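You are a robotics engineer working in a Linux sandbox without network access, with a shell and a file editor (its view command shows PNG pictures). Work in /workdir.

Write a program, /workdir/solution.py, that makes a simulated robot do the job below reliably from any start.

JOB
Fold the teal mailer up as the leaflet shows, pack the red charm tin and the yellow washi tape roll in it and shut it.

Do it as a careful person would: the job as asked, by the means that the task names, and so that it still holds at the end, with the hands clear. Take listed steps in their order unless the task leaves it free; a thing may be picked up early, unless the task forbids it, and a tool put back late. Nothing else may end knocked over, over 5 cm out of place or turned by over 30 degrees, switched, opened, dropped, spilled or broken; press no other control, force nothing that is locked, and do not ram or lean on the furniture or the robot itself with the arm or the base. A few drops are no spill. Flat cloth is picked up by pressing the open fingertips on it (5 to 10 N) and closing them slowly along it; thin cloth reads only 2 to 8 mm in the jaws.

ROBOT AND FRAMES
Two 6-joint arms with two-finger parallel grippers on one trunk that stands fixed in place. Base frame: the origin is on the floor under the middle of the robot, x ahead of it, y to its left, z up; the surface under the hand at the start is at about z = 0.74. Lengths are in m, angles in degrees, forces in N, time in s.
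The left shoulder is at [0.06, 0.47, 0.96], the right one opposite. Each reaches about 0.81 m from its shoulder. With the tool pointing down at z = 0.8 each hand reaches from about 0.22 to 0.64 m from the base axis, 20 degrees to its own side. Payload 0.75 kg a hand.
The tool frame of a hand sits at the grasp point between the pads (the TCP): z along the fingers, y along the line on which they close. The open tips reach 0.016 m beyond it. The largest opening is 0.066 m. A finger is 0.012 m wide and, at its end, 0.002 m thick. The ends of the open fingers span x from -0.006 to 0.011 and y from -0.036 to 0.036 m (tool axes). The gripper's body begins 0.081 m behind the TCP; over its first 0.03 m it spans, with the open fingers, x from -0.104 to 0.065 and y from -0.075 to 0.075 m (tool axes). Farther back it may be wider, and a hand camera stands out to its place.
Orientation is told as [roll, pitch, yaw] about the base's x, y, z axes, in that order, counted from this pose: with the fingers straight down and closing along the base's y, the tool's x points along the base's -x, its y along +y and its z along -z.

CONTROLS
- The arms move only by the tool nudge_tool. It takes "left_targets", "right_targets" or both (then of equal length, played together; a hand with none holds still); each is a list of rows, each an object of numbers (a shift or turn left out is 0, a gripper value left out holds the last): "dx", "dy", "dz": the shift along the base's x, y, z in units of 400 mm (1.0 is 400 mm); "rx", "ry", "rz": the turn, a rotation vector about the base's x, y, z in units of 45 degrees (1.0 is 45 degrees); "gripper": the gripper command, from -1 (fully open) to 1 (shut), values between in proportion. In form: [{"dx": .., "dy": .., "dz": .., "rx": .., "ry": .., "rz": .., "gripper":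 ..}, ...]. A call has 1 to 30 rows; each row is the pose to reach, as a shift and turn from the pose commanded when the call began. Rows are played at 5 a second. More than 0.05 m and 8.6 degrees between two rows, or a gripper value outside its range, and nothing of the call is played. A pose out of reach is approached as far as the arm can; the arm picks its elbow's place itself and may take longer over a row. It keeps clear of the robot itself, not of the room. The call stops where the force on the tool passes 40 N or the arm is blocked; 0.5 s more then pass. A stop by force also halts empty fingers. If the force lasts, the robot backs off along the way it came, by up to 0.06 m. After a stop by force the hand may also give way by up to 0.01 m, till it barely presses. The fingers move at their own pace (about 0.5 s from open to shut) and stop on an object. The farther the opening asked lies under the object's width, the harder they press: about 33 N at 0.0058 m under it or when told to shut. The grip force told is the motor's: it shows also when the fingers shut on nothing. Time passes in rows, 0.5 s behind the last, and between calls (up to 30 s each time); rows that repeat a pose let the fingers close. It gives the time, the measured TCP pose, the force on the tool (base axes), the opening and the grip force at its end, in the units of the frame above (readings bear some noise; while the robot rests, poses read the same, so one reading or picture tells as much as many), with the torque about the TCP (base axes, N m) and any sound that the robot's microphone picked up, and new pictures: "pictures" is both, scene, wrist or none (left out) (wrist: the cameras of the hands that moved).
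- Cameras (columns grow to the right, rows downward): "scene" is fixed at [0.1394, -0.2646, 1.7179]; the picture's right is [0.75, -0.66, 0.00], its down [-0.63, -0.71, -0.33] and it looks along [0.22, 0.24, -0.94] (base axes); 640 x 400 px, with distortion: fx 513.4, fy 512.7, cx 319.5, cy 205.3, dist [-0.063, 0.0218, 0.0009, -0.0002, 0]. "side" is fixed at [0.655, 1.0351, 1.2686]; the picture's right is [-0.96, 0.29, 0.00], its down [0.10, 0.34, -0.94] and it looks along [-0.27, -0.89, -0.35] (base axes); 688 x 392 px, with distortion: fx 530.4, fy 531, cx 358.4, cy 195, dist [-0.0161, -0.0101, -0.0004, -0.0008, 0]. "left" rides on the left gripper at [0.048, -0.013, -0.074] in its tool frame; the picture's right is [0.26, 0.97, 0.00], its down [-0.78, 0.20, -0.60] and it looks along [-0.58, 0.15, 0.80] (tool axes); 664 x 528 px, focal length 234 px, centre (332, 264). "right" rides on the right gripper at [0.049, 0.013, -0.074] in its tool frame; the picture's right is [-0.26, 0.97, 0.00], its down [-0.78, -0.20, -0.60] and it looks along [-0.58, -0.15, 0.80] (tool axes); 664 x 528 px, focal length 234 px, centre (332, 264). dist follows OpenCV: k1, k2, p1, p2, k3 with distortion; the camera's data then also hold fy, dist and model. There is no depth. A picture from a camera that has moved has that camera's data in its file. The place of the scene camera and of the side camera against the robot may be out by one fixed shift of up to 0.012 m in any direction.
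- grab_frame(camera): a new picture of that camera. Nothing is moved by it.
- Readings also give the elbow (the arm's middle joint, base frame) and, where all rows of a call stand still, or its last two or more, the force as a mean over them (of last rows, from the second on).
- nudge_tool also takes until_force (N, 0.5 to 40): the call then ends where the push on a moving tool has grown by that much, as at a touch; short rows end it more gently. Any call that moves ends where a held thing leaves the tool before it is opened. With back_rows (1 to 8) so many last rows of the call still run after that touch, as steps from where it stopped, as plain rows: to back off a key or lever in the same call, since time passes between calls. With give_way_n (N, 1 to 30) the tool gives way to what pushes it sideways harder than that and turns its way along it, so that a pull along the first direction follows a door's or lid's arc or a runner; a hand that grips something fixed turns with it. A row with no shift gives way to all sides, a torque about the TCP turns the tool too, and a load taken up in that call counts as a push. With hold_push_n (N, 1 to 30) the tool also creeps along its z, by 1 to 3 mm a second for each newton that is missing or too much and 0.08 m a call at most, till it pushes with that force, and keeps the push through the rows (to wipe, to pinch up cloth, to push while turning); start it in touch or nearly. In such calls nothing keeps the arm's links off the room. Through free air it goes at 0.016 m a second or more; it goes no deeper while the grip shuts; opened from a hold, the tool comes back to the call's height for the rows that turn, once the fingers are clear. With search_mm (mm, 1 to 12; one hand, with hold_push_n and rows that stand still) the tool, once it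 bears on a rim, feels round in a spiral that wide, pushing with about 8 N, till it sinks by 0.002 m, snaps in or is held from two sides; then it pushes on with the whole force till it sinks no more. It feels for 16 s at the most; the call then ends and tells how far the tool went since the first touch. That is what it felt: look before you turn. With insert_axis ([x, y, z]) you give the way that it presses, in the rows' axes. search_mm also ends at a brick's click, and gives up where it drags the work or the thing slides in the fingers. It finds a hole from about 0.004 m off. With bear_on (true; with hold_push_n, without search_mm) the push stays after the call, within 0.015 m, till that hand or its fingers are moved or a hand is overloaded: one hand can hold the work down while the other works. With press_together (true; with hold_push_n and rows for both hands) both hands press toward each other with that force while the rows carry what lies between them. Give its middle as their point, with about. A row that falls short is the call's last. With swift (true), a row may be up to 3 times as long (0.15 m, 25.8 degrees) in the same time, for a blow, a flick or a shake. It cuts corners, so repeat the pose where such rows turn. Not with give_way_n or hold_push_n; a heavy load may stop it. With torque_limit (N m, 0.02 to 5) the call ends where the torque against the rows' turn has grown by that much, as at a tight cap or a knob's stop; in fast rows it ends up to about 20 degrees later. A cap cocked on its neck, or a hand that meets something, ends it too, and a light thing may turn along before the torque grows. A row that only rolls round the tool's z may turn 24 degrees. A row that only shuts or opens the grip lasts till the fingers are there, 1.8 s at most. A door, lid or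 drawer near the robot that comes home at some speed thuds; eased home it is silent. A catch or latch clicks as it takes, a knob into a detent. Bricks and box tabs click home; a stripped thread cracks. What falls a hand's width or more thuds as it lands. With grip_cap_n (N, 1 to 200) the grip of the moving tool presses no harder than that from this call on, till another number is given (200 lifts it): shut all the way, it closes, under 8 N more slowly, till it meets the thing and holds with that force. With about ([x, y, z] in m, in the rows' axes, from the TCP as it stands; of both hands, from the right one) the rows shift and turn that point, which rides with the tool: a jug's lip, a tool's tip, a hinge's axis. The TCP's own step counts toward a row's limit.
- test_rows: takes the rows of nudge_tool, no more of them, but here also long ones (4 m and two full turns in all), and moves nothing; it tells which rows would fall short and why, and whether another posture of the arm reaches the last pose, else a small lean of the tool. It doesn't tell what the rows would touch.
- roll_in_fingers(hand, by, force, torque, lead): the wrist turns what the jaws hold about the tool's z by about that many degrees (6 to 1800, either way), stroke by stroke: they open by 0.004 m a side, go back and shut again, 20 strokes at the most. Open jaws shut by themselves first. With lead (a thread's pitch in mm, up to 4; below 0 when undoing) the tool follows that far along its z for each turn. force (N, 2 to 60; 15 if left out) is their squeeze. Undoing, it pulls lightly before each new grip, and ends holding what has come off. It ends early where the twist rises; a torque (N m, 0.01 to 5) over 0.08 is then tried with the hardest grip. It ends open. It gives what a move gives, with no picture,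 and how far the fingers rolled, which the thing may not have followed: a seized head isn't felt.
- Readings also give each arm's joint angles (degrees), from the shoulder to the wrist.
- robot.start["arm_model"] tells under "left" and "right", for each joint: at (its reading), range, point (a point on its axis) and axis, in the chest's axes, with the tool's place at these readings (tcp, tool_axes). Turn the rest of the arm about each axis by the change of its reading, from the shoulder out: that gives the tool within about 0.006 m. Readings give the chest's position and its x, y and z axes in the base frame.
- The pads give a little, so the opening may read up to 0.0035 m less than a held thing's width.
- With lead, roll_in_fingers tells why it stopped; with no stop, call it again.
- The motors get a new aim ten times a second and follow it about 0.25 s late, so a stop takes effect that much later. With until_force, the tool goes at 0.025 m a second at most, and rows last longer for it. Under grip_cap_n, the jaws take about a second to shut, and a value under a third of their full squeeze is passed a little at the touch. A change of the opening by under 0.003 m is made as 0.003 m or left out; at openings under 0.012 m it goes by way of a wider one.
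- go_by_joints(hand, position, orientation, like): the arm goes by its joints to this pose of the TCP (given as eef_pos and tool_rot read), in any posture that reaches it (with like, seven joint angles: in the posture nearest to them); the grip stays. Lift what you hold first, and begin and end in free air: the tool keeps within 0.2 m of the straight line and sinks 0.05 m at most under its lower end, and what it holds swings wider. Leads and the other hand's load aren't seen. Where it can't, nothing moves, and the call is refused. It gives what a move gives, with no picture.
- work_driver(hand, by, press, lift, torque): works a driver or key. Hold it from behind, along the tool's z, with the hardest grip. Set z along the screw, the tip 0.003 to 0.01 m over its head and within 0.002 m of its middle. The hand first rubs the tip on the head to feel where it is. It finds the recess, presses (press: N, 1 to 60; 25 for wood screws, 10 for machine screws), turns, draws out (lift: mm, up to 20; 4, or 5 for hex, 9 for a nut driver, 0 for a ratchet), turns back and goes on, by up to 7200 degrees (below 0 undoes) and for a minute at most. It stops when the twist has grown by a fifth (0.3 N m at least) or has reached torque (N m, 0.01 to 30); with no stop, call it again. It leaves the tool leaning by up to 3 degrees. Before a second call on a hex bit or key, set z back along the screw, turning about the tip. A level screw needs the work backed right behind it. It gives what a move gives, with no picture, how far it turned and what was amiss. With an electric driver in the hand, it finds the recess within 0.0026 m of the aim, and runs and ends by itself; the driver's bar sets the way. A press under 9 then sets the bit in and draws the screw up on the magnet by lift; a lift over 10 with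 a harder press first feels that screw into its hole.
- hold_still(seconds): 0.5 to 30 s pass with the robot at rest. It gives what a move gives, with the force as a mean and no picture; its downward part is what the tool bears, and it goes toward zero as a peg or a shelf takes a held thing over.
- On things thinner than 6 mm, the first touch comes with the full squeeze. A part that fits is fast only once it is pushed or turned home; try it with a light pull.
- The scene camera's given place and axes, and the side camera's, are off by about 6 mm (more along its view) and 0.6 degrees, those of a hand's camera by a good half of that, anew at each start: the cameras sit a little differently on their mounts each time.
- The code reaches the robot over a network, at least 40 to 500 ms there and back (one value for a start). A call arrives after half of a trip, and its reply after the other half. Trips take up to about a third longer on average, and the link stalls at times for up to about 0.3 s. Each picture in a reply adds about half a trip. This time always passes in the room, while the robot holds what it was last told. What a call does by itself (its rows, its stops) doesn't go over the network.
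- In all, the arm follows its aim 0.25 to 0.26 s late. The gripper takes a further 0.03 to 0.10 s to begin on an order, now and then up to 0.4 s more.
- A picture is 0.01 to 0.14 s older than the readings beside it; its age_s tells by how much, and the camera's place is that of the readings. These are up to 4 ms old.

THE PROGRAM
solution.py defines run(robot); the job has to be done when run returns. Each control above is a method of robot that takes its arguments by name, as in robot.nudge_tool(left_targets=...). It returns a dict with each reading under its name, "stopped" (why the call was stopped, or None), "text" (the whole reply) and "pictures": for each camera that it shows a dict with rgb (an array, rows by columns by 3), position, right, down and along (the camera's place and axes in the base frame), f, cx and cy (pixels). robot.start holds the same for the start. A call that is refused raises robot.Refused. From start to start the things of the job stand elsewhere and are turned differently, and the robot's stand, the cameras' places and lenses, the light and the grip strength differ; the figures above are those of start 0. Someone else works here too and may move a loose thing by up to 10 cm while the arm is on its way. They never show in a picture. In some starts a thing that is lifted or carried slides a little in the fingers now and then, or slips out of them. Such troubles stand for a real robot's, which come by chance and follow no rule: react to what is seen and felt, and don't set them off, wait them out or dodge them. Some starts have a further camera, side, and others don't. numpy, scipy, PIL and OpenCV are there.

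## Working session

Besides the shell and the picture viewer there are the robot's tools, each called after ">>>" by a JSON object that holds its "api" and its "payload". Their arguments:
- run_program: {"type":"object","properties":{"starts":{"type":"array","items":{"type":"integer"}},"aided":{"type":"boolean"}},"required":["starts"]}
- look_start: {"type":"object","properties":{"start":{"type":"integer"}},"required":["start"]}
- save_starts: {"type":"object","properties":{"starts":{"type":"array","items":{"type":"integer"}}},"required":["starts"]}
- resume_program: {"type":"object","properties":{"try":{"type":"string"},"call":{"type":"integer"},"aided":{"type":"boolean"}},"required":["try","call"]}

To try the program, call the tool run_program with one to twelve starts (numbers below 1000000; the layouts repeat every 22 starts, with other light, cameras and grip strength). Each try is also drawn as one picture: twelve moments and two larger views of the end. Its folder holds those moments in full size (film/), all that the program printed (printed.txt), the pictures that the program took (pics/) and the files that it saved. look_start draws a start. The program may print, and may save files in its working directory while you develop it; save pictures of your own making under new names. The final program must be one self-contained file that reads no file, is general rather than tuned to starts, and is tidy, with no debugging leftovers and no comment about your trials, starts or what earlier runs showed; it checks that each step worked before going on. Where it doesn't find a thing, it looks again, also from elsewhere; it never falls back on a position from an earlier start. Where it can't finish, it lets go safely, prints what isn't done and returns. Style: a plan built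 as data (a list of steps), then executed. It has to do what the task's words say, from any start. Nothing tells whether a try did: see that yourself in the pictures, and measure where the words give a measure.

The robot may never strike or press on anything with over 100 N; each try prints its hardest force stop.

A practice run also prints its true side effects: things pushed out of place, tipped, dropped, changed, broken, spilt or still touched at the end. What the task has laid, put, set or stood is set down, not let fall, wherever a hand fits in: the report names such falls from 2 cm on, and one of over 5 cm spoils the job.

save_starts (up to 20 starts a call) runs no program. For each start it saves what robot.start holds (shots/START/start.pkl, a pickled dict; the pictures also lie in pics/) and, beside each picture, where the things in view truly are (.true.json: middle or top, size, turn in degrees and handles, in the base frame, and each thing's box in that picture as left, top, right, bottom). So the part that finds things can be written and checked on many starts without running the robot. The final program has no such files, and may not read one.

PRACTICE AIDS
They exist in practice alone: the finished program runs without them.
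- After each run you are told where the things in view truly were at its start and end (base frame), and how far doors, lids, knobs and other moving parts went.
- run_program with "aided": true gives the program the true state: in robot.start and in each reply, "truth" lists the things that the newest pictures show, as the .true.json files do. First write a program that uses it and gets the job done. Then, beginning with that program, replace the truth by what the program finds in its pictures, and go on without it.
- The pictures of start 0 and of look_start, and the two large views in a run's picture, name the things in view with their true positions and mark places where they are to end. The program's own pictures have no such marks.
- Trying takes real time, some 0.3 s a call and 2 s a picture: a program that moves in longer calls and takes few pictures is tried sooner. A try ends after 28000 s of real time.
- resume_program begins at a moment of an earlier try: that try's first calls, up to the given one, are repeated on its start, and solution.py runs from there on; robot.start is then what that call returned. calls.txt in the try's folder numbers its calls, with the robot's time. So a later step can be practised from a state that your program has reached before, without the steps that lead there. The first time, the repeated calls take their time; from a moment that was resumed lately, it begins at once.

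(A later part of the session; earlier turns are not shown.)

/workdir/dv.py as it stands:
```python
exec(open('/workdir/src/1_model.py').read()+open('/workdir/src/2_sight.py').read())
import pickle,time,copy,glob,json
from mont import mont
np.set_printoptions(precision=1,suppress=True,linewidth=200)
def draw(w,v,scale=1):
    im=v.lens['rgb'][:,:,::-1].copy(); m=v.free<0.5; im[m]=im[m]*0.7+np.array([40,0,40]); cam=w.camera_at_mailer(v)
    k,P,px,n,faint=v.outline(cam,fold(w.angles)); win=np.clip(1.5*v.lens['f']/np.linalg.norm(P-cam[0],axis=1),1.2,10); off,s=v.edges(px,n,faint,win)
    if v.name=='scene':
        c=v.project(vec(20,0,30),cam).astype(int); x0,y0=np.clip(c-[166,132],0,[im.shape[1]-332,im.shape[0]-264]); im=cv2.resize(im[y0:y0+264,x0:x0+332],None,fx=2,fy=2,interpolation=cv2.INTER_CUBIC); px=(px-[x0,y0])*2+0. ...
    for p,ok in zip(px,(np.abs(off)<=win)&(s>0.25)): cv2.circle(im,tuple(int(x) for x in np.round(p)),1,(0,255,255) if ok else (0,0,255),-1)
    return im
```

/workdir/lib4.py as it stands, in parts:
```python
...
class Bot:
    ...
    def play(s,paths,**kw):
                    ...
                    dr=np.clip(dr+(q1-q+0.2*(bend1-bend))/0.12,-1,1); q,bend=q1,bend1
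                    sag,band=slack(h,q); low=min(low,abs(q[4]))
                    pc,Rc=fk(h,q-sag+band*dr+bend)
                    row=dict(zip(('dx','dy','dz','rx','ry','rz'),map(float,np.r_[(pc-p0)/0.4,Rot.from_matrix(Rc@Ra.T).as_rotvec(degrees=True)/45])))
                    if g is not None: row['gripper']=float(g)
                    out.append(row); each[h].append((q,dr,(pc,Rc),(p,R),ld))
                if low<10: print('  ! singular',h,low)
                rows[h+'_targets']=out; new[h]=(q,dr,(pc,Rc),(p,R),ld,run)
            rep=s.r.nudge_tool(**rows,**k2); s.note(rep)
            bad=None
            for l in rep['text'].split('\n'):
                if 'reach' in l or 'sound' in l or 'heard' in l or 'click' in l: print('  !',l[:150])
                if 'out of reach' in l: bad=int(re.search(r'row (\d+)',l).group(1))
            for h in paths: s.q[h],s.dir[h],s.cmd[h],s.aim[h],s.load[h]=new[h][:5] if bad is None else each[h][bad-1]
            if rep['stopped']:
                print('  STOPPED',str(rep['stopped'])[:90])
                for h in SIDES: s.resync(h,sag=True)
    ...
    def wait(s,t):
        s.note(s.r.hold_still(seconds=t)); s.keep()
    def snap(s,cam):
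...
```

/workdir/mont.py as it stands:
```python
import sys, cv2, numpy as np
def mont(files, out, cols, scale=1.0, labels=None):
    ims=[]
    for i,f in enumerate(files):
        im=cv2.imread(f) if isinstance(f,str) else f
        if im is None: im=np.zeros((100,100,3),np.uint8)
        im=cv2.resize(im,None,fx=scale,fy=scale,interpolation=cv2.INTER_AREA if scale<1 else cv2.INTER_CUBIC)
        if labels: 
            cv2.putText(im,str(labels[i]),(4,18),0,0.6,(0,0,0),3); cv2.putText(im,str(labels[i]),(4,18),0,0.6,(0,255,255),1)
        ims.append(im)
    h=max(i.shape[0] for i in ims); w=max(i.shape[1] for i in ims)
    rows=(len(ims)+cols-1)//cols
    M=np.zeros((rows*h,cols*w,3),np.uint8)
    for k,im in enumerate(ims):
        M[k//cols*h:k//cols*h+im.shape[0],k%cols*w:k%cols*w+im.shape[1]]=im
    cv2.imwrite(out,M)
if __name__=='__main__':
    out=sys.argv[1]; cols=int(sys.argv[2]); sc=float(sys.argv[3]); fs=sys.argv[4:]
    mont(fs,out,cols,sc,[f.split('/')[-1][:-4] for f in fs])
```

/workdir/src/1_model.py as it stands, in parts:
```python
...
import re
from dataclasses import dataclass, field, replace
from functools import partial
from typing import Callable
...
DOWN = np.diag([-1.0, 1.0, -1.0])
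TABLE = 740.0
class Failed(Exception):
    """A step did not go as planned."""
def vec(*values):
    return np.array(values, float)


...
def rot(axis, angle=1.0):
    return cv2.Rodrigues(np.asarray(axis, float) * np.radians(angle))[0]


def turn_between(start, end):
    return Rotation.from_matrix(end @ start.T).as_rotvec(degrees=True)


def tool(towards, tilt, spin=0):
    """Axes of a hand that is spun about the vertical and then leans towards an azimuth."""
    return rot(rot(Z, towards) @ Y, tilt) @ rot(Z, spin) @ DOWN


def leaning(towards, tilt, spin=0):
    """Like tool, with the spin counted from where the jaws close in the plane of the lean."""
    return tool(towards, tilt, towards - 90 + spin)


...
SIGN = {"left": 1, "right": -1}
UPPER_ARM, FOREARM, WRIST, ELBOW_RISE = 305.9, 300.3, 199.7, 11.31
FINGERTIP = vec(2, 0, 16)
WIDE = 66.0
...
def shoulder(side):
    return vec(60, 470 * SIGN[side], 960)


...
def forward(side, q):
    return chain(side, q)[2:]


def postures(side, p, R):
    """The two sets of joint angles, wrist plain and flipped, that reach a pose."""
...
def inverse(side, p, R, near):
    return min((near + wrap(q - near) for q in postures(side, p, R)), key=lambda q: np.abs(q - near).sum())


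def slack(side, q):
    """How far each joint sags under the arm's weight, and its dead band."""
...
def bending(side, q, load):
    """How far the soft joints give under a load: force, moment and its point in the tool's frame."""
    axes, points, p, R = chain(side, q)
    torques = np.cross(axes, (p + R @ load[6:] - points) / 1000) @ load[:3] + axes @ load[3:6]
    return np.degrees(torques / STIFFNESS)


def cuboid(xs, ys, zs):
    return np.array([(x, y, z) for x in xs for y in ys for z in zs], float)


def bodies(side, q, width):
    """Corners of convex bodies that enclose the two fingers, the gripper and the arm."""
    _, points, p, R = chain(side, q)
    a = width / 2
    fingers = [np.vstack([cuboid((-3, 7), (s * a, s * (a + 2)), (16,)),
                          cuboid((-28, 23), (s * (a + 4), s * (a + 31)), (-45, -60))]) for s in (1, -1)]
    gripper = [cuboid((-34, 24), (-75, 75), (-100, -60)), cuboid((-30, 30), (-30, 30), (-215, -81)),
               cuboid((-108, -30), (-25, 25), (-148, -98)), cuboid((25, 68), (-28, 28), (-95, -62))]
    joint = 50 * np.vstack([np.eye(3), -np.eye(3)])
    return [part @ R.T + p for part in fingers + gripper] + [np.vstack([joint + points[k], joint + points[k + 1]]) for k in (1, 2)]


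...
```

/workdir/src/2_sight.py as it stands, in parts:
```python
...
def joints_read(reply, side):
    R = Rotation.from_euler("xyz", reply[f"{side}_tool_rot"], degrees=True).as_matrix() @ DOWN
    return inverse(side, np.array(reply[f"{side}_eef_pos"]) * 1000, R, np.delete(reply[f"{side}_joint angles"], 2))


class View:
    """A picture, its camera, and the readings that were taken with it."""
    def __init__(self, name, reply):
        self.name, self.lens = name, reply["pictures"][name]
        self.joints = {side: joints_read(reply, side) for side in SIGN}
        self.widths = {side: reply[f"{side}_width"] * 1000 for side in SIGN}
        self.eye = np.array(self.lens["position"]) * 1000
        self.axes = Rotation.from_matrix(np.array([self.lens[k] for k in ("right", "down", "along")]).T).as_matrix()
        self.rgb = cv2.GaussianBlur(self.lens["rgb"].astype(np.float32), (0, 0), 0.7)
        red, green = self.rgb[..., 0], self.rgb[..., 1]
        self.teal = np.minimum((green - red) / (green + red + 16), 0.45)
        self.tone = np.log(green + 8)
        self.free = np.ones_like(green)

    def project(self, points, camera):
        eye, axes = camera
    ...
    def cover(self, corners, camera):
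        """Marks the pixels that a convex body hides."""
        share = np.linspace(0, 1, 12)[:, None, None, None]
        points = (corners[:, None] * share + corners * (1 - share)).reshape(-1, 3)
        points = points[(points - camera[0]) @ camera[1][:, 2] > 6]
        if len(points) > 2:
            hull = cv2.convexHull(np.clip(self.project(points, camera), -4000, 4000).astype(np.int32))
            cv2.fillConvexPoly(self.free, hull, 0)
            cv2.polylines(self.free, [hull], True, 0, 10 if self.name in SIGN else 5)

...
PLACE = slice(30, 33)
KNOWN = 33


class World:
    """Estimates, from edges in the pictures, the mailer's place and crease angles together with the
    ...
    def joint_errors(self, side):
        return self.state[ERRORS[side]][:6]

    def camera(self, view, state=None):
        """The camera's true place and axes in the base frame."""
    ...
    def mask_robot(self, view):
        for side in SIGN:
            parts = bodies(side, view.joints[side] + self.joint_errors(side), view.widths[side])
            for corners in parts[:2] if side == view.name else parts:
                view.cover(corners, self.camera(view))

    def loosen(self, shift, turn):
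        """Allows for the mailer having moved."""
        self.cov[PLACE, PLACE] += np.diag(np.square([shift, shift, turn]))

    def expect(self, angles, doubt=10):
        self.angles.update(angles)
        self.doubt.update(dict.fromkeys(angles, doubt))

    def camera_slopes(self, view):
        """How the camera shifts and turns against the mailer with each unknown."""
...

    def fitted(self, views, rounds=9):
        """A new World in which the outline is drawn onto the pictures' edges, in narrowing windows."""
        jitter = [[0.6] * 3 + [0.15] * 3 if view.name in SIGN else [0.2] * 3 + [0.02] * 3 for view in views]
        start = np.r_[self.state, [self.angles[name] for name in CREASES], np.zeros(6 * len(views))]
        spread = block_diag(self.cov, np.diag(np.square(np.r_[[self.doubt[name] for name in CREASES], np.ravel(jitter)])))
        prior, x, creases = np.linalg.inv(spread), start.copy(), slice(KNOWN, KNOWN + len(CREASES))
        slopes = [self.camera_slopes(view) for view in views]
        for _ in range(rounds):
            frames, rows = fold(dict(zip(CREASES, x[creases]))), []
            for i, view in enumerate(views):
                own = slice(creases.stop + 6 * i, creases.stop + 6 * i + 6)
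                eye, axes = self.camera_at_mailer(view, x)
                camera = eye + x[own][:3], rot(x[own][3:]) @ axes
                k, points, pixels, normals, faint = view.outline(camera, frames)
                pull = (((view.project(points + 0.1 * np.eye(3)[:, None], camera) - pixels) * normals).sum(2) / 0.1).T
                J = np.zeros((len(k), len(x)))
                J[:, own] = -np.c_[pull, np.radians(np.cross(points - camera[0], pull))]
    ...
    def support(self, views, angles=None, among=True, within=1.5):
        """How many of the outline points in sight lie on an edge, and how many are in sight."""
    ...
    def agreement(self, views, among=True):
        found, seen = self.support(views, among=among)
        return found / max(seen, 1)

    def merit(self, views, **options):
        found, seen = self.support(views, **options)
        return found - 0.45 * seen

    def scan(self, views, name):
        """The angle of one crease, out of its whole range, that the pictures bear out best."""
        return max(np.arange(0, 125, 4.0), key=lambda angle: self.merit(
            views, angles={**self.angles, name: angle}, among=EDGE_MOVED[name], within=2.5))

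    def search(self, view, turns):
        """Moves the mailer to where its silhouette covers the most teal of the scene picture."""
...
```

View /workdir/v/m.png

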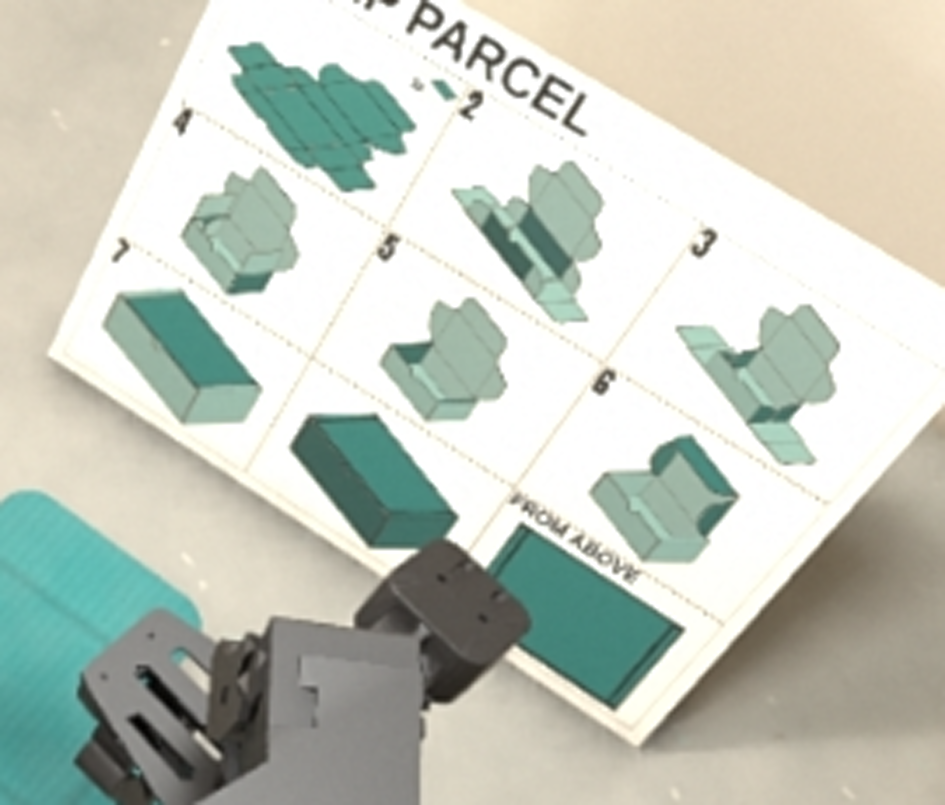

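```bash
cd /workdir
cat > t.py <<'E'
from dv import *
ims=[]
for i in range(22):
    r=pickle.load(open(f'shots/{i}/start.pkl','rb'))
    T={x['name']:x for f in glob.glob(f'shots/{i}/pics/*.true.json') for x in json.load(open(f))['things']}
    print(i,np.round(r['pictures']['scene']['position'],2).tolist(),[ (n[:3],np.round(np.array(T[n]['centre'][:2])*1000).astype(int).tolist()) for n in T if 'mailer' not in n or n=='teal mailer'])
    for n in ('red charm tin','yellow washi tape roll'):
        for cam in ('scene','right' if n[0]=='r' else 'left'):
            v=View(cam,r); im=np.zeros((80,80,3),np.uint8)
            if n in T:
                c=v.project(np.array(T[n]['centre'])*1000,(v.eye,v.axes))
                if np.abs(c).max()<2000: im=cv2.getRectSubPix(np.ascontiguousarray(v.lens['rgb'][:,:,::-1]),(80,80),tuple(map(float,c)))
            ims.append(im)
mont(ims,'v/m.png',12,1.2)
E
OMP_NUM_THREADS=1 python3 t.py; head -5 runs/051_start19/calls.txt | cut -c1-200; grep -h -m2 -i "left the tool\|out of reach" runs/0[34]*/printed.txt | cut -c1-220| sort -u | head -8
```

```text
0 [0.14, -0.26, 1.72] [('tea', [265, -62]), ('red', [362, -361]), ('yel', [327, 247])]
1 [0.27, -0.3, 1.76] [('tea', [331, -110]), ('red', [384, -396]), ('yel', [359, 201])]
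2 [0.32, -0.17, 1.75] [('tea', [383, -106]), ('red', [483, -411]), ('yel', [436, 234])]
3 [0.27, 0.07, 1.74] [('tea', [296, 88]), ('red', [403, -215]), ('yel', [453, 402])]
4 [0.34, -0.13, 1.75] [('tea', [344, 51]), ('red', [480, -298]), ('yel', [433, 339])]
5 [0.18, -0.02, 1.75] [('tea', [373, 94]), ('red', [394, -190]), ('yel', [438, 400])]
6 [0.07, -0.09, 1.74] [('tea', [287, 17]), ('red', [330, -334]), ('yel', [386, 318])]
7 [0.21, -0.07, 1.75] [('tea', [342, 126]), ('red', [443, -246]), ('yel', [406, 430])]
8 [0.37, 0.17, 1.78] [('tea', [370, 25]), ('red', [499, -333]), ('yel', [470, 308])]
9 [0.27, -0.27, 1.7] [('tea', [344, -39]), ('red', [428, -336]), ('yel', [489, 257])]
10 [0.31, 0.13, 2.14] [('tea', [367, 106]), ('red', [417, -236]), ('yel', [453, 436])]
11 [0.27, -0.14, 1.78] [('tea', [306, -2]), ('red', [401, -335]), ('yel', [399, 307])]
12 [0.2, -0.35, 2.07] [('tea', [350, -40]), ('red', [463, -404]), ('yel', [433, 264])]
13 [0.12, 0.19, 1.76] [('tea', [254, -15]), ('red', [330, -334]), ('yel', [330, 298])]
14 [-0.03, 0.02, 2.04] [('tea', [339, 15]), ('red', [441, -289]), ('yel', [452, 327])]
15 [0.04, -0.23, 1.69] [('tea', [265, -30]), ('red', [351, -346]), ('yel', [336, 278])]
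16 [0.1, 0.12, 1.7] [('tea', [349, 88]), ('red', [438, -181]), ('yel', [427, 418])]
17 [0.05, -0.24, 2.09] [('tea', [310, -105]), ('red', [399, -434]), ('yel', [414, 204])]
18 [0.15, -0.06, 1.75] [('tea', [248, 9]), ('red', [378, -346]), ('yel', [347, 338])]
19 [0.17, 0.08, 1.78] [('tea', [351, 36]), ('red', [399, -300]), ('yel', [412, 369])]
20 [0.09, -0.18, 1.75] [('tea', [298, -4]), ('red', [331, -314]), ('yel', [397, 328])]
21 [0.06, -0.15, 1.74] [('tea', [249, -54]), ('red', [372, -353]), ('yel', [368, 278])]
1 1.3 s go_by_joints
2 2.9 s go_by_joints
3 3.0 s grab_frame
4 4.2 s go_by_joints
5 5.6 s go_by_joints
  ! left hand out of reach, approached as far as the arm can: row 5 (row 5: joint 4 at its end (1 is at the shoulder); short by 0.008 m and 6.0 degrees)
  ! right hand out of reach, approached as far as the arm can: row 6 (row 6: the arm would meet the robot's body; short by 0.012 m and 1.0 degrees)
  STOPPED stopped in row 3 (left hand): the held thing left the tool; the commanded pose is now the 
  STOPPED stopped in row 4 (left hand): the held thing left the tool; the commanded pose is now the 
  STOPPED stopped in row 6 (left hand): the held thing left the tool; the commanded pose is now the 
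```

View /workdir/v/m.png

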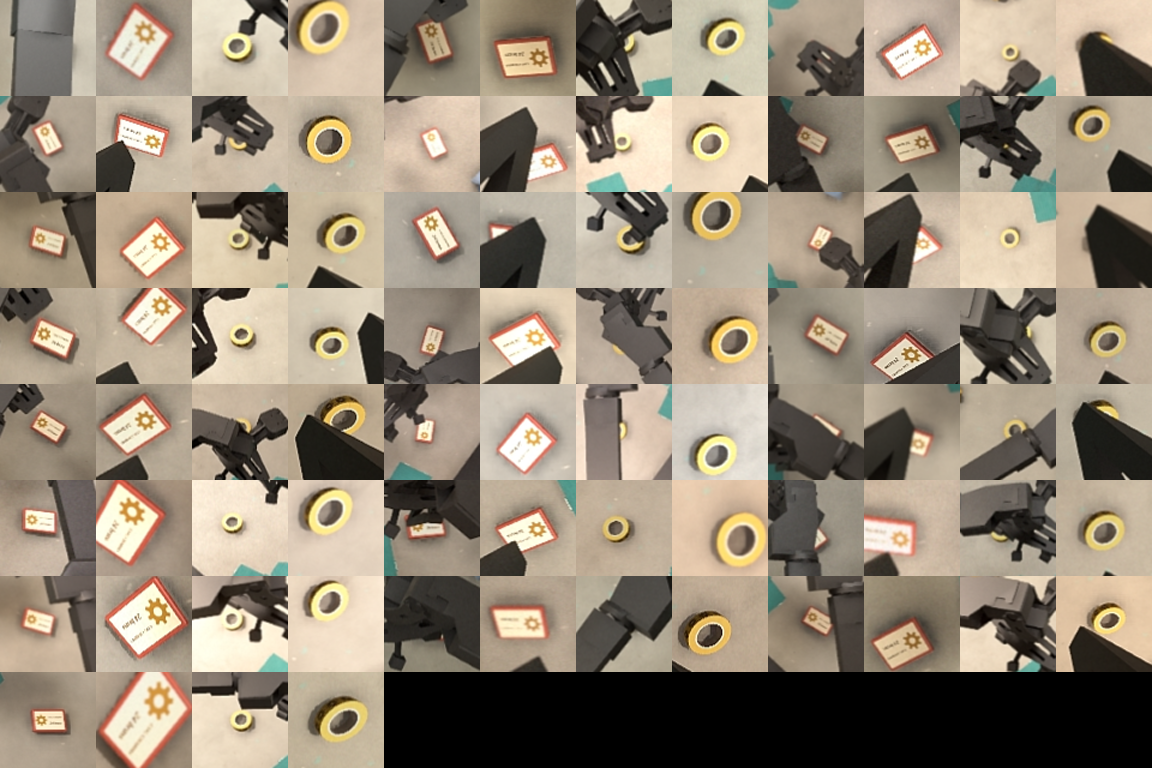

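```bash
cd /workdir; python3 - <<'E'
s=open('src/2_sight.py').read()
s=s.replace('''        for side in SIGN:
            parts = bodies(''','''        view.cover(TRUNK, self.camera(view))
        for side in SIGN:
            parts = bodies(''')
s=s.replace('''    def fitted(self, views, rounds=9):
        """A new World in which the outline is drawn onto the pictures' edges, in narrowing windows."""''','''    def fitted(self, views, guess=0, rounds=9):
        """A new World in which the outline is drawn onto the pictures' edges, in narrowing windows."""''')
s=s.replace('''        slopes = [self.camera_slopes(view) for view in views]
''','''        slopes = [self.camera_slopes(view) for view in views]
        x[:KNOWN] += guess
''')
s=s.rstrip()+'''

    def rescanned(self, views, creases):
        world = deepcopy(self)
        for name in creases:
            world.expect({name: world.scan(views, name)}, 4)
        return world

    def revised(self, views, creases=()):
        """The best fit to new pictures. It allows for the named creases standing quite otherwise than
        expected and, while the fit is poor, for the mailer or a camera being far from its place."""
        def best(worlds):
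            return max(worlds, key=lambda world: world.merit(views))

        def poor(world):
            return any(found < 0.5 * seen - 10 for found, seen in (world.support([view]) for view in views))

        start, world = self, self.fitted(views)
        if poor(world) and views[0].name == "scene":
            moved = deepcopy(self)
            moved.search(views[0], np.arange(-48, 49, 8))
            moved.loosen(10, 3)
            moved = moved.fitted(views[:1])
            world, start = max((world, self), (moved.fitted(views), moved), key=lambda pair: pair[0].merit(views))
        for guess in np.random.default_rng(0).multivariate_normal(np.zeros(KNOWN), start.cov, 12):
            if poor(world):
                world = best([world, start.fitted(views, guess)])
        if creases:
            scanned = world.rescanned(views, creases)
            start = deepcopy(start)
            start.expect({name: scanned.angles[name] for name in creases}, 5)
            world = best([world, start.fitted(views, world.state - start.state)])
        return world

    def match(self, view, thing, middle, span, scale, yaws):
        """Where the thing's top face best matches the picture, seen from above: likeness, place, yaw."""
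        xs, ys = (np.arange(c - s, c + s, scale) for c, s in zip(middle, span))
        plane = np.stack(np.broadcast_arrays(xs[:, None], ys, TABLE + thing.height), -1)
        grid = view.project(plane, self.camera(view)).astype(np.float32)
        free = cv2.remap(view.free, grid, None, cv2.INTER_LINEAR)
        colour = np.maximum(cv2.remap(view.rgb, grid, None, cv2.INTER_LINEAR) / view.tint @ thing.colour, 0) * free
        reach = int((np.hypot(*thing.half) + thing.rounding + 3) / scale)
        offsets, matches = np.moveaxis(np.mgrid[-reach:reach + 1, -reach:reach + 1], 0, -1) * scale, []
        for yaw in yaws:
            beyond = np.abs(offsets @ rot(Z, yaw)[:2, :2]) - thing.half
            depth = thing.rounding - np.linalg.norm(np.maximum(beyond, 0), axis=-1) - np.minimum(beyond.max(-1), 0)
            stamp = cv2.GaussianBlur(((depth > 0) & (depth < thing.rim)).astype(np.float32), (0, 0), 1.5 / scale)
            stamp -= stamp.mean()
            mean, square = (cv2.blur(image, stamp.shape) for image in (colour, colour**2))
            likeness = cv2.filter2D(colour, -1, stamp / stamp.std() / stamp.size) / np.sqrt(square - mean**2 + 4e-4)
            _, best, _, (j, i) = cv2.minMaxLoc(likeness)
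            matches.append((best, (xs[i], ys[j]), yaw))
        return max(matches)

    def spot(self, view, thing):
        yaws = np.arange(-90, 90, 9) if any(thing.half) else [0]
        _, place, yaw = self.match(view, thing, (380, 0), (280, 620), 2, yaws)
        return Sighting(*self.match(view, thing, place, (60, 60), 0.5, yaw + np.arange(-6, 7, 1.5)))
'''
s=s.replace('''        self.free = np.ones_like(green)
''','''        self.free = np.ones_like(green)
        self.tint = np.median(self.rgb[(self.teal < 0.05) & (green > 70)], axis=0)
''')
s=s.replace('''KNOWN = 33

''','''KNOWN = 33
Sighting = namedtuple("Sighting", "likeness place yaw")

''')
open('src/2_sight.py','w').write(s)
s=open('src/1_model.py').read()
s=s.replace('''from dataclasses import dataclass, field, replace
''','''from collections import namedtuple
from copy import deepcopy
from dataclasses import dataclass, field, replace
''')
s=s.replace('''def bodies(side, q, width):''','''TRUNK = cuboid((0, 183), (-600, 600), (780, 833))


def bodies(side, q, width):''')
s=s.rstrip()+'''


# ---------------------------------------------------------------- the things to pack

@dataclass(frozen=True)
class Thing:
    """Its top face is a rounded rectangle with a coloured rim; `colour` weighs red, green and blue."""
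    name: str
    half: tuple
    rounding: float
    rim: float
    height: float
    colour: tuple


TIN = Thing("red charm tin", (35, 23), 1, 4, 18, (1, -1, 0))
TAPE = Thing("yellow washi tape roll", (0, 0), 24.5, 8.5, 16, (0, 1, -1))


'''
open('src/1_model.py','w').write(s)
E
cat > t.py <<'E'
from dv import *
ims=[]
for i in range(22):
    r=pickle.load(open(f'shots/{i}/start.pkl','rb')); w=World(); t=time.time()
    T={x['name']:x for f in glob.glob(f'shots/{i}/pics/*.true.json') for x in json.load(open(f))['things']}
    V=[View(n,r) for n in ('scene','left','right')]
    for v in V: w.mask_robot(v)
    w.search(V[0],np.arange(-180,180,8)); w.cov[PLACE,PLACE]=np.diag([14,14,3.])**2
    w=w.fitted(V[:1]).revised(V); m=T['teal mailer']; tr=np.r_[np.array(m['centre'][:2])*1000,m['yaw']+90]
    out=f"{i} {w.state[PLACE]-tr} {[round(float(w.agreement([v])),2) for v in V]} {time.time()-t:.1f}s"
    for th in (TIN,TAPE):
        for v in V:
            s=w.spot(v,th); e=np.array(s.place)-np.array(T[th.name]['centre'][:2])*1000
            out+=f" |{s.likeness:.2f}"+(f" {e[0]:.0f},{e[1]:.0f}"+(f",{(s.yaw-T[th.name]['yaw']+90)%180-90:.0f}" if th is TIN else '') if np.abs(e).max()<40 else ' x')
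        out+=' |'
    print(out)
    ims.append([draw(w,v) for v in V])
mont(sum([ims[i] for i in (0,7,13)],[]),'v/m.png',3,0.6)
E
OMP_NUM_THREADS=1 python3 t.py
```

```text
0 [-4.3  1.1 -0.5] [0.78, 0.76, 0.79] 1.3s |0.19 x |0.29 x |0.89 -3,0,0 | |0.46 -7,2 |0.94 -4,-0 |0.17 x |
1 [4.7 5.  1. ] [0.79, 0.75, 0.89] 1.3s |0.41 9,6,2 |0.46 10,6,2 |0.85 7,6,0 | |0.44 x |0.91 0,6 |0.29 x |
2 [ 1.8 -4.7 -0.2] [0.75, 0.79, 0.93] 1.0s |0.21 x |0.60 0,-5,2 |0.91 -1,-6,0 | |0.35 1,-1 |0.31 x |0.19 x |
3 [1.7 4.2 0.2] [0.76, 0.95, 0.97] 1.2s |0.56 1,2,2 |0.29 x |0.78 -3,4,-2 | |0.33 x |0.98 0,2 |0.46 4,3 |
4 [2.9 0.8 1.6] [0.79, 0.88, 0.8] 1.0s |0.56 8,1,2 |0.42 x |0.50 14,2,4 | |0.38 0,4 |0.90 -4,2 |0.29 x |
5 [0.6 4.1 0.5] [0.82, 0.89, 0.84] 1.1s |0.23 x |0.29 x |0.75 2,3,0 | |0.31 x |0.94 -2,2 |0.81 0,5 |
6 [1.  2.7 0.1] [0.68, 0.83, 0.82] 1.3s |0.65 0,2,-1 |0.31 x |0.88 2,4,0 | |0.43 -2,6 |0.86 0,4 |0.18 x |
7 [-3.   2.1 -0.2] [0.83, 0.81, 0.82] 3.6s |0.90 -2,4,0 |0.27 x |0.35 2,-15,-85 | |0.50 -6,1 |0.98 -4,0 |0.75 -2,0 |
8 [ 1.1 -0.2  0.6] [0.78, 0.72, 0.86] 1.0s |0.44 4,-2,2 |0.39 x |0.34 1,2,-3 | |0.87 0,2 |0.33 x |0.33 -8,-16 |
9 [-2.7 -3.2 -0.8] [0.86, 0.88, 0.9] 1.4s |0.90 -2,-4,-0 |0.45 x |0.90 -6,-3,-0 | |0.78 -2,-4 |0.86 0,-5 |0.18 x |
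10 [-3.6  3.9  0.2] [0.79, 0.68, 0.92] 1.6s |0.59 -2,1,-2 |0.33 x |0.63 -4,5,0 | |0.33 -2,10 |0.85 -2,8 |0.26 x |
11 [15.4 -1.6 -0.2] [0.83, 0.9, 0.89] 1.6s |0.84 12,-2,-0 |0.34 x |0.58 14,-2,-0 | |0.38 x |0.92 14,-3 |0.34 13,-8 |
12 [ 5.1  1.2 -0.2] [0.82, 0.91, 0.95] 1.6s |0.78 4,0,-0 |0.25 x |0.86 4,4,-0 | |0.35 x |0.72 4,0 |0.18 x |
13 [16.2  0.7  0.5] [0.73, 0.7, 0.78] 1.6s |0.35 12,2,-5 |0.36 x |0.87 16,0,-0 | |0.37 x |0.90 16,3 |0.29 16,-2 |
14 [ 4.8  0.6 -0.2] [0.77, 0.9, 0.82] 1.6s |0.33 x |0.28 x |0.40 3,0,0 | |0.31 x |0.35 0,-7 |0.30 -30,-18 |
15 [1.  9.5 0.4] [0.78, 0.85, 0.87] 1.5s |0.67 0,8,0 |0.25 x |0.89 1,10,0 | |0.67 0,8 |0.91 0,10 |0.20 x |
16 [-2.2  7.6  0.4] [0.79, 0.63, 0.92] 1.7s |0.26 x |0.21 x |0.78 -2,8,-1 | |0.90 -4,8 |0.83 -0,10 |0.26 x |
17 [-0.3  1.3 -0.3] [0.75, 0.86, 0.68] 1.8s |0.33 x |0.41 x |0.80 -1,-0,0 | |0.33 x |0.90 1,0 |0.18 x |
18 [-3.9  2.6 -0. ] [0.75, 0.88, 0.68] 1.3s |0.74 -4,2,-0 |0.35 x |0.88 -6,6,-0 | |0.45 x |0.90 -4,0 |0.20 x |
19 [ 4.  -2.6 -0.6] [0.83, 0.88, 0.82] 1.4s |0.29 x |0.35 x |0.81 -2,-4,-1 | |0.35 x |0.95 9,-4 |0.22 x |
20 [ 8.5  5.9 -0.7] [0.71, 0.86, 0.73] 1.4s |0.20 x |0.67 6,5,0 |0.86 6,3,-2 | |0.39 x |0.65 10,3 |0.55 12,4 |
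21 [ 4.5  0.7 -0.1] [0.82, 0.87, 0.99] 1.3s |0.85 3,-1,-1 |0.29 x |0.93 0,-2,-1 | |0.80 4,-1 |0.93 6,-3 |0.18 x |
```

View /workdir/v/m.png

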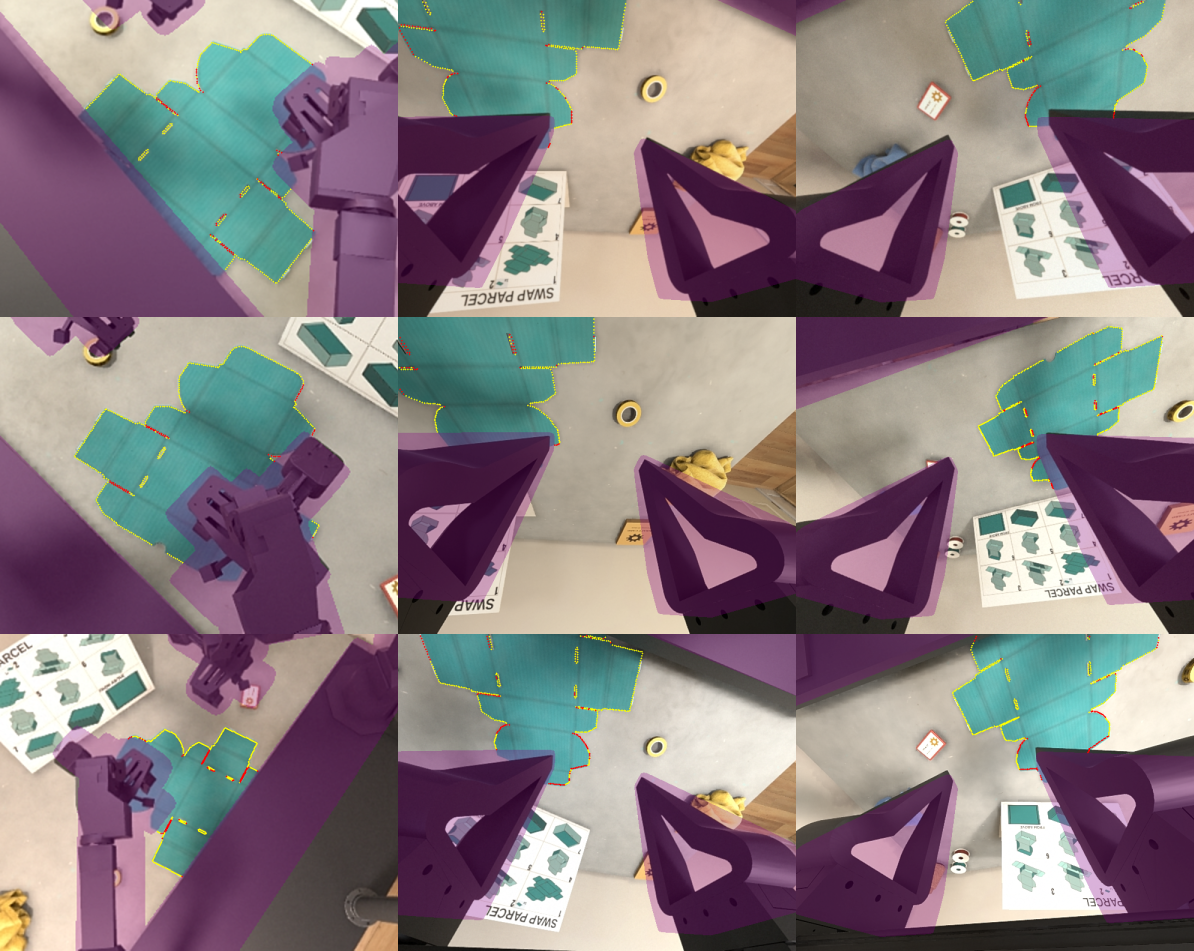

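```bash
cd /workdir; sed -i 's/True, 0, 10 if self.name in SIGN else 5)/True, 0, 20 if self.name in SIGN else 5)/' src/2_sight.py
cat > src/3_motion.py <<'E'


# ---------------------------------------------------------------- moving the hands

@dataclass
class Way:
    """A waypoint in the mailer's frame, written for the left hand and mirrored for the right.

    It leads the point between the fingertips, or the point `finger` mm from there along the jaws.
    `gap` is the opening; `force` and `moment` are what the hand is meant to exert there.
    """
    at: np.ndarray
    axes: np.ndarray
    gap: float = None
    finger: float = 0
    force: np.ndarray = (0, 0, 0)
    moment: np.ndarray = (0, 0, 0)

    def moved(self, shift=0, **changes):
        return replace(self, at=np.add(self.at, shift), **changes)

    def backed(self, distance, **changes):
        return self.moved(-distance * self.axes[:, 2], **changes)


Target = namedtuple("Target", "p R load gap")


class Hand:
    """One arm. Its commands make up for sag, joint friction, the expected load and the reading errors."""

    def __init__(self, rig, side):
        self.rig, self.side, self.mirror = rig, side, np.diag([1.0, SIGN[side], 1.0])
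        self.rise, self.bearing = 0, 0
        self.take_stock()

    @property
    def other(self):
        return self.rig.hands["right" if self.side == "left" else "left"]

    @property
    def joints(self):
        return joints_read(self.rig.reply, self.side)

    @property
    def errors(self):
        return self.rig.world.joint_errors(self.side)

    @property
    def width(self):
        return self.rig.reply[f"{self.side}_width"] * 1000

    def take_stock(self):
        self.aim, self.drift, self.load = self.joints, np.zeros(6), np.r_[np.zeros(6), FINGERTIP]
        self.command = forward(self.side, self.aim - slack(self.side, self.aim)[0])

    def frame(self):
        origin, R = self.rig.world.frame()
        return origin + Z * self.rise, R @ self.mirror

    def local(self, p, R, finger=0):
        """A pose of the tool in the base frame as a waypoint."""
        (origin, A), R = self.frame(), R @ self.mirror
        return Way(A.T @ (p + R @ (FINGERTIP + finger * Y) - origin), A.T @ R, finger=finger)

    def fixed(self, at, axes, **settings):
        """The waypoint for a fingertip's place on the table, given in the base's (mirrored) axes."""
        R = self.mirror @ axes @ self.mirror
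        return self.local(self.mirror @ at + Z * TABLE - R @ FINGERTIP, R).moved(**settings)

    def now(self, finger=0):
        return self.local(*forward(self.side, self.joints + self.errors), finger)

    def aimed(self, finger=0):
        return self.local(*forward(self.side, self.aim + self.errors), finger)

    def lag(self):
        return self.now().at - self.aimed().at

    def target(self, way):
        origin, A = self.frame()
        R, lever = A @ way.axes @ self.mirror, self.mirror @ (FINGERTIP + way.finger * Y)
        load = np.r_[A @ way.force, SIGN[self.side] * A @ way.moment, lever]
        return Target(origin + A @ way.at - R @ lever, R, load, way.gap)

    def staying(self):
        return Target(*forward(self.side, self.aim + self.errors), self.load, None)

    def rows(self, targets):
        (p_start, R_start), rows = self.command, []
        for p, R, load, gap in targets:
            q = inverse(self.side, p, R, self.aim + self.errors) - self.errors
            bend, (sag, band) = bending(self.side, q, load), slack(self.side, q)
            stride = q - self.aim + 0.2 * (bend - bending(self.side, self.aim, self.load))
            self.aim, self.load, self.drift = q, load, np.clip(self.drift + stride / 0.12, -1, 1)
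            self.command = forward(self.side, q - sag + band * self.drift + bend)
            values = np.r_[(self.command[0] - p_start) / 400, turn_between(R_start, self.command[1]) / 45]
            rows.append(dict(zip(("dx", "dy", "dz", "rx", "ry", "rz"), values.tolist())))
            if gap is not None:
                rows[-1]["gripper"] = float(1 - 2 * np.clip(gap / WIDE, 0, 1))
        return rows

    def swing(self, q):
        sag, band = slack(self.side, q)
        drift = np.clip((q - self.joints) / 0.5, -1, 1)
        p, R = forward(self.side, q - sag + band * drift)
        orientation = Rotation.from_matrix(R @ DOWN).as_euler("xyz", degrees=True)
        self.rig.call("go_by_joints", hand=self.side, position=(p / 1000).tolist(), orientation=orientation.tolist(),
                      like=np.insert(q, 2, 0).tolist())
        self.aim, self.drift, self.load, self.command = q, drift, np.r_[np.zeros(6), FINGERTIP], (p, R)
        if np.abs(self.joints - q).max() > 4:
            self.take_stock()
            raise Failed(f"the {self.side} arm did not take up its posture")

    def jump(self, way, flipped=False):
        """Goes through free air by the joints. The wrist is flipped high up and off to the side."""
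        self.rise = 0
        p, R = self.target(way)[:2]
        q = postures(self.side, p, R)[flipped] - self.errors
        if q[4] * self.aim[4] < 0:
            high = postures(self.side, self.mirror @ vec(320, 380, 925), DOWN)[0]
            for wrist in (self.aim, q):
                self.swing(np.r_[high[:3], wrist[3], np.clip(wrist[4], -25, 25), wrist[5]])
        if np.abs(q - self.aim).max() > 0.5:
            self.swing(q)

    def go(self, *ways, **pace):
        self.rig.move({self: ways}, **pace)

    def shift(self, *shifts, **pace):
        self.go(*(self.aimed().moved(shift) for shift in shifts), **pace)

    def grip(self, *gaps):
        self.go(*(self.aimed().moved(gap=gap) for gap in gaps), rest=2)

    def hold(self, way, force=11):
        """Presses on the mailer and, from then on, leans against what the other hand exerts."""
        self.rig.touch({self: way})
        self.bearing = force

    def bracing(self, against, share):
        return self.staying()._replace(load=np.r_[-share * against.load[:2], -self.bearing, 0, 0, 0, FINGERTIP])

    def release(self):
        self.bearing, way = 0, self.aimed()
        self.go(way.moved(force=-3 * Z), way.moved(12 * Z), step=8, rest=0)


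class Rig:
    """The robot together with what it knows."""

    def __init__(self, robot):
        self.robot, self.reply, self.world = robot, robot.start, World()
        self.hands = {side: Hand(self, side) for side in SIGN}
        self.heard, self.views = "", []

    def call(self, control, **arguments):
        reply = getattr(self.robot, control)(**arguments)
        self.reply = {**self.reply, "stopped": None, **reply}
        self.heard += " ".join(re.findall(r"heard.*", reply["text"]))
        return self.reply

    def wait(self, seconds):
        self.call("hold_still", seconds=seconds)

    def move(self, routes, step=25, turn=6, rest=1, share=0.8):
        """Leads hands through their waypoints, at most `step` mm and `turn` degrees to a row."""
        targets = {hand: [hand.target(way) for way in ways] for hand, ways in routes.items()}
        first = next(iter(routes))
        if first.other.bearing and first.other not in routes:
            targets[first.other] = [first.other.bracing(target, share) for target in targets[first]]
        paths, starts = {hand: [] for hand in targets}, [hand.staying() for hand in targets]
        for ends in zip(*targets.values()):
            count = int(np.ceil(max(max(np.linalg.norm(b.p - a.p) / step, np.linalg.norm(turn_between(a.R, b.R)) / turn,
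                                        np.linalg.norm((b.load - a.load)[:3] * [1, 1, 0.5]) / 3, 0.5) for a, b in zip(starts, ends))))
            for path, a, b in zip(paths.values(), starts, ends):
                lever, swing = b.load[6:], turn_between(a.R, b.R)
                for t in np.arange(1, count + 1) / count:
                    R, point = rot(swing, t) @ a.R, (1 - t) * (a.p + a.R @ lever) + t * (b.p + b.R @ lever)
                    path.append(Target(point - R @ lever, R, np.r_[((1 - t) * a.load + t * b.load)[:6], lever], b.gap))
            starts = ends
        self.play({hand: path + path[-1:] * rest for hand, path in paths.items()})

    def play(self, paths):
        while any(paths.values()):
            reply, played = self.call("nudge_tool", **{f"{hand.side}_targets": hand.rows(path[:30]) for hand, path in paths.items()}), 30
            trouble = re.search(r".*out of reach.*", reply["text"])
            if reply["stopped"] or trouble:
                for hand in self.hands.values():
                    hand.take_stock()
                let_go = re.search(r"row (\d+).*left the tool", reply["stopped"] or "")
                if not let_go:
                    raise Failed(reply["stopped"] or trouble[0])
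                played = max(int(let_go[1]) - 1, 1)
            paths = {hand: path[played:] for hand, path in paths.items()}

    def touch(self, ways):
        """Sets fingertips down on their waypoints and learns at what height they bear."""
        self.move({hand: [way.moved(10 * Z)] for hand, way in ways.items()}, step=15, rest=0)
        self.move({hand: [way.moved(-Z, force=-5 * Z)] for hand, way in ways.items()}, step=4)
        for hand, way in ways.items():
            miss = hand.now(way.finger).at - way.at
            if np.abs(miss).max() > 12:
                raise Failed(f"the {hand.side} hand did not come down where it should")
            p, R = hand.target(way.moved(miss))[:2]
            hand.aim, hand.rise = inverse(hand.side, p, R, hand.aim) - hand.errors, hand.rise + miss[2]

    def shoot(self, *cameras):
        self.views = [View(name, self.call("grab_frame", camera=name)) for name in cameras]
        for view in self.views:
            self.world.mask_robot(view)
        return self.views

    def look(self, *cameras, creases=(), slip=4):
        """Brings the mailer's place and creases up to date; `creases` are those that were worked on."""
        self.world.loosen(slip, slip / 2.5)
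        self.world.doubt = {name: np.clip(2 * doubt, 10 if name in creases else 1.5, 12) for name, doubt in self.world.doubt.items()}
        self.world = self.world.revised(self.shoot(*cameras), creases)
E
python3 - <<'E'
import sys; sys.path.insert(0,'/workdir')
exec(open('/workdir/dv.py').read())
# joint readings at typical poses
def show(tag,h,at,axes,C=410):
    S=np.diag([1.,SIGN[h],1]); R=S@axes@S; p=S@vec(*at)+vec(C,0,TABLE)-R@FINGERTIP
    q=postures(h,p,R); print(tag,q[0],'d',round(np.linalg.norm(p-WRIST*R[:,2]-shoulder(h))))
for C in (300,365,410):
    show('lookout','left',(-20,215,125),tool(90,25,-90),C)
    show('lookout b','left',(-20,215,125),tool(70,25,-90),C)
    show('lookout c','left',(-20,215,125),tool(90,15,-75),C)
show('holder','left',(-10,15,3),leaning(100,24,180))
show('holder0','left',(-10,15,3),leaning(100,24,0))
show('holder bw','left',(-17,0,3),leaning(95,35,-160),297)
show('holder fw','left',(5,68,3),leaning(86,39,22))
show('ear','left',(35,120,30),leaning(102,52,0))
show('lift','left',(-10,220,30),tool(90,12))
show('pack','left',(4,23,8),tool(180,12,180),365)
show('tinh','left',(4,23,8),tool(168,20,172),365)
show('wing','left',(60,107,90),leaning(54,64,26),365)
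show('fw','left',(-120,-42,0),rot(-X,18)@tool(180,12,-90))
E
```

```text
lookout [ 37.   -1.6 133.4  33.7  37.5 -78.2] d 293
lookout b [ 34.3   3.  127.5  33.4  48.1 -78.1] d 320
lookout c [ 42.4   0.5 127.7  16.4  42.8 -43.8] d 319
lookout [ 30.2   7.  122.   32.6  42.7 -82.5] d 345
lookout b [ 28.4  11.7 115.2  31.3  53.6 -80.6] d 374
lookout c [ 35.2   8.6 116.7  16.8  47.1 -50.5] d 367
lookout [ 26.7  13.2 113.   31.3  46.6 -83.7] d 383
lookout b [ 25.4  17.9 105.6  29.8  57.8 -81.1] d 412
lookout c [ 31.3  14.6 107.9  16.6  50.8 -53.5] d 403
holder [  48.8   45.4   83.2   23.    32.6 -138.6] d 491
holder0 [48.4 45.8 82.6 23.  33.  41.1] d 493
holder bw [  59.2   37.   107.1   76.    14.9 -167.2] d 407
holder fw [36.  44.2 93.9 63.  36.8  3.3] d 456
ear [ 27.5  38.9 108.6  98.6  37.9 -47.5] d 401
lift [ 31.   27.5 108.9  16.6  38.6  18.4] d 399
pack [  59.6   47.9   73.8  -13.    52.8 -113. ] d 518
tinh [  61.4   44.4   83.   -23.    41.6 -110.7] d 491
wing [ 23.3  52.9  71.5  61.6  85.2 -10.1] d 525
fw [ 67.6  44.5  84.8  -8.9  29.9 -13.6] d 486
```

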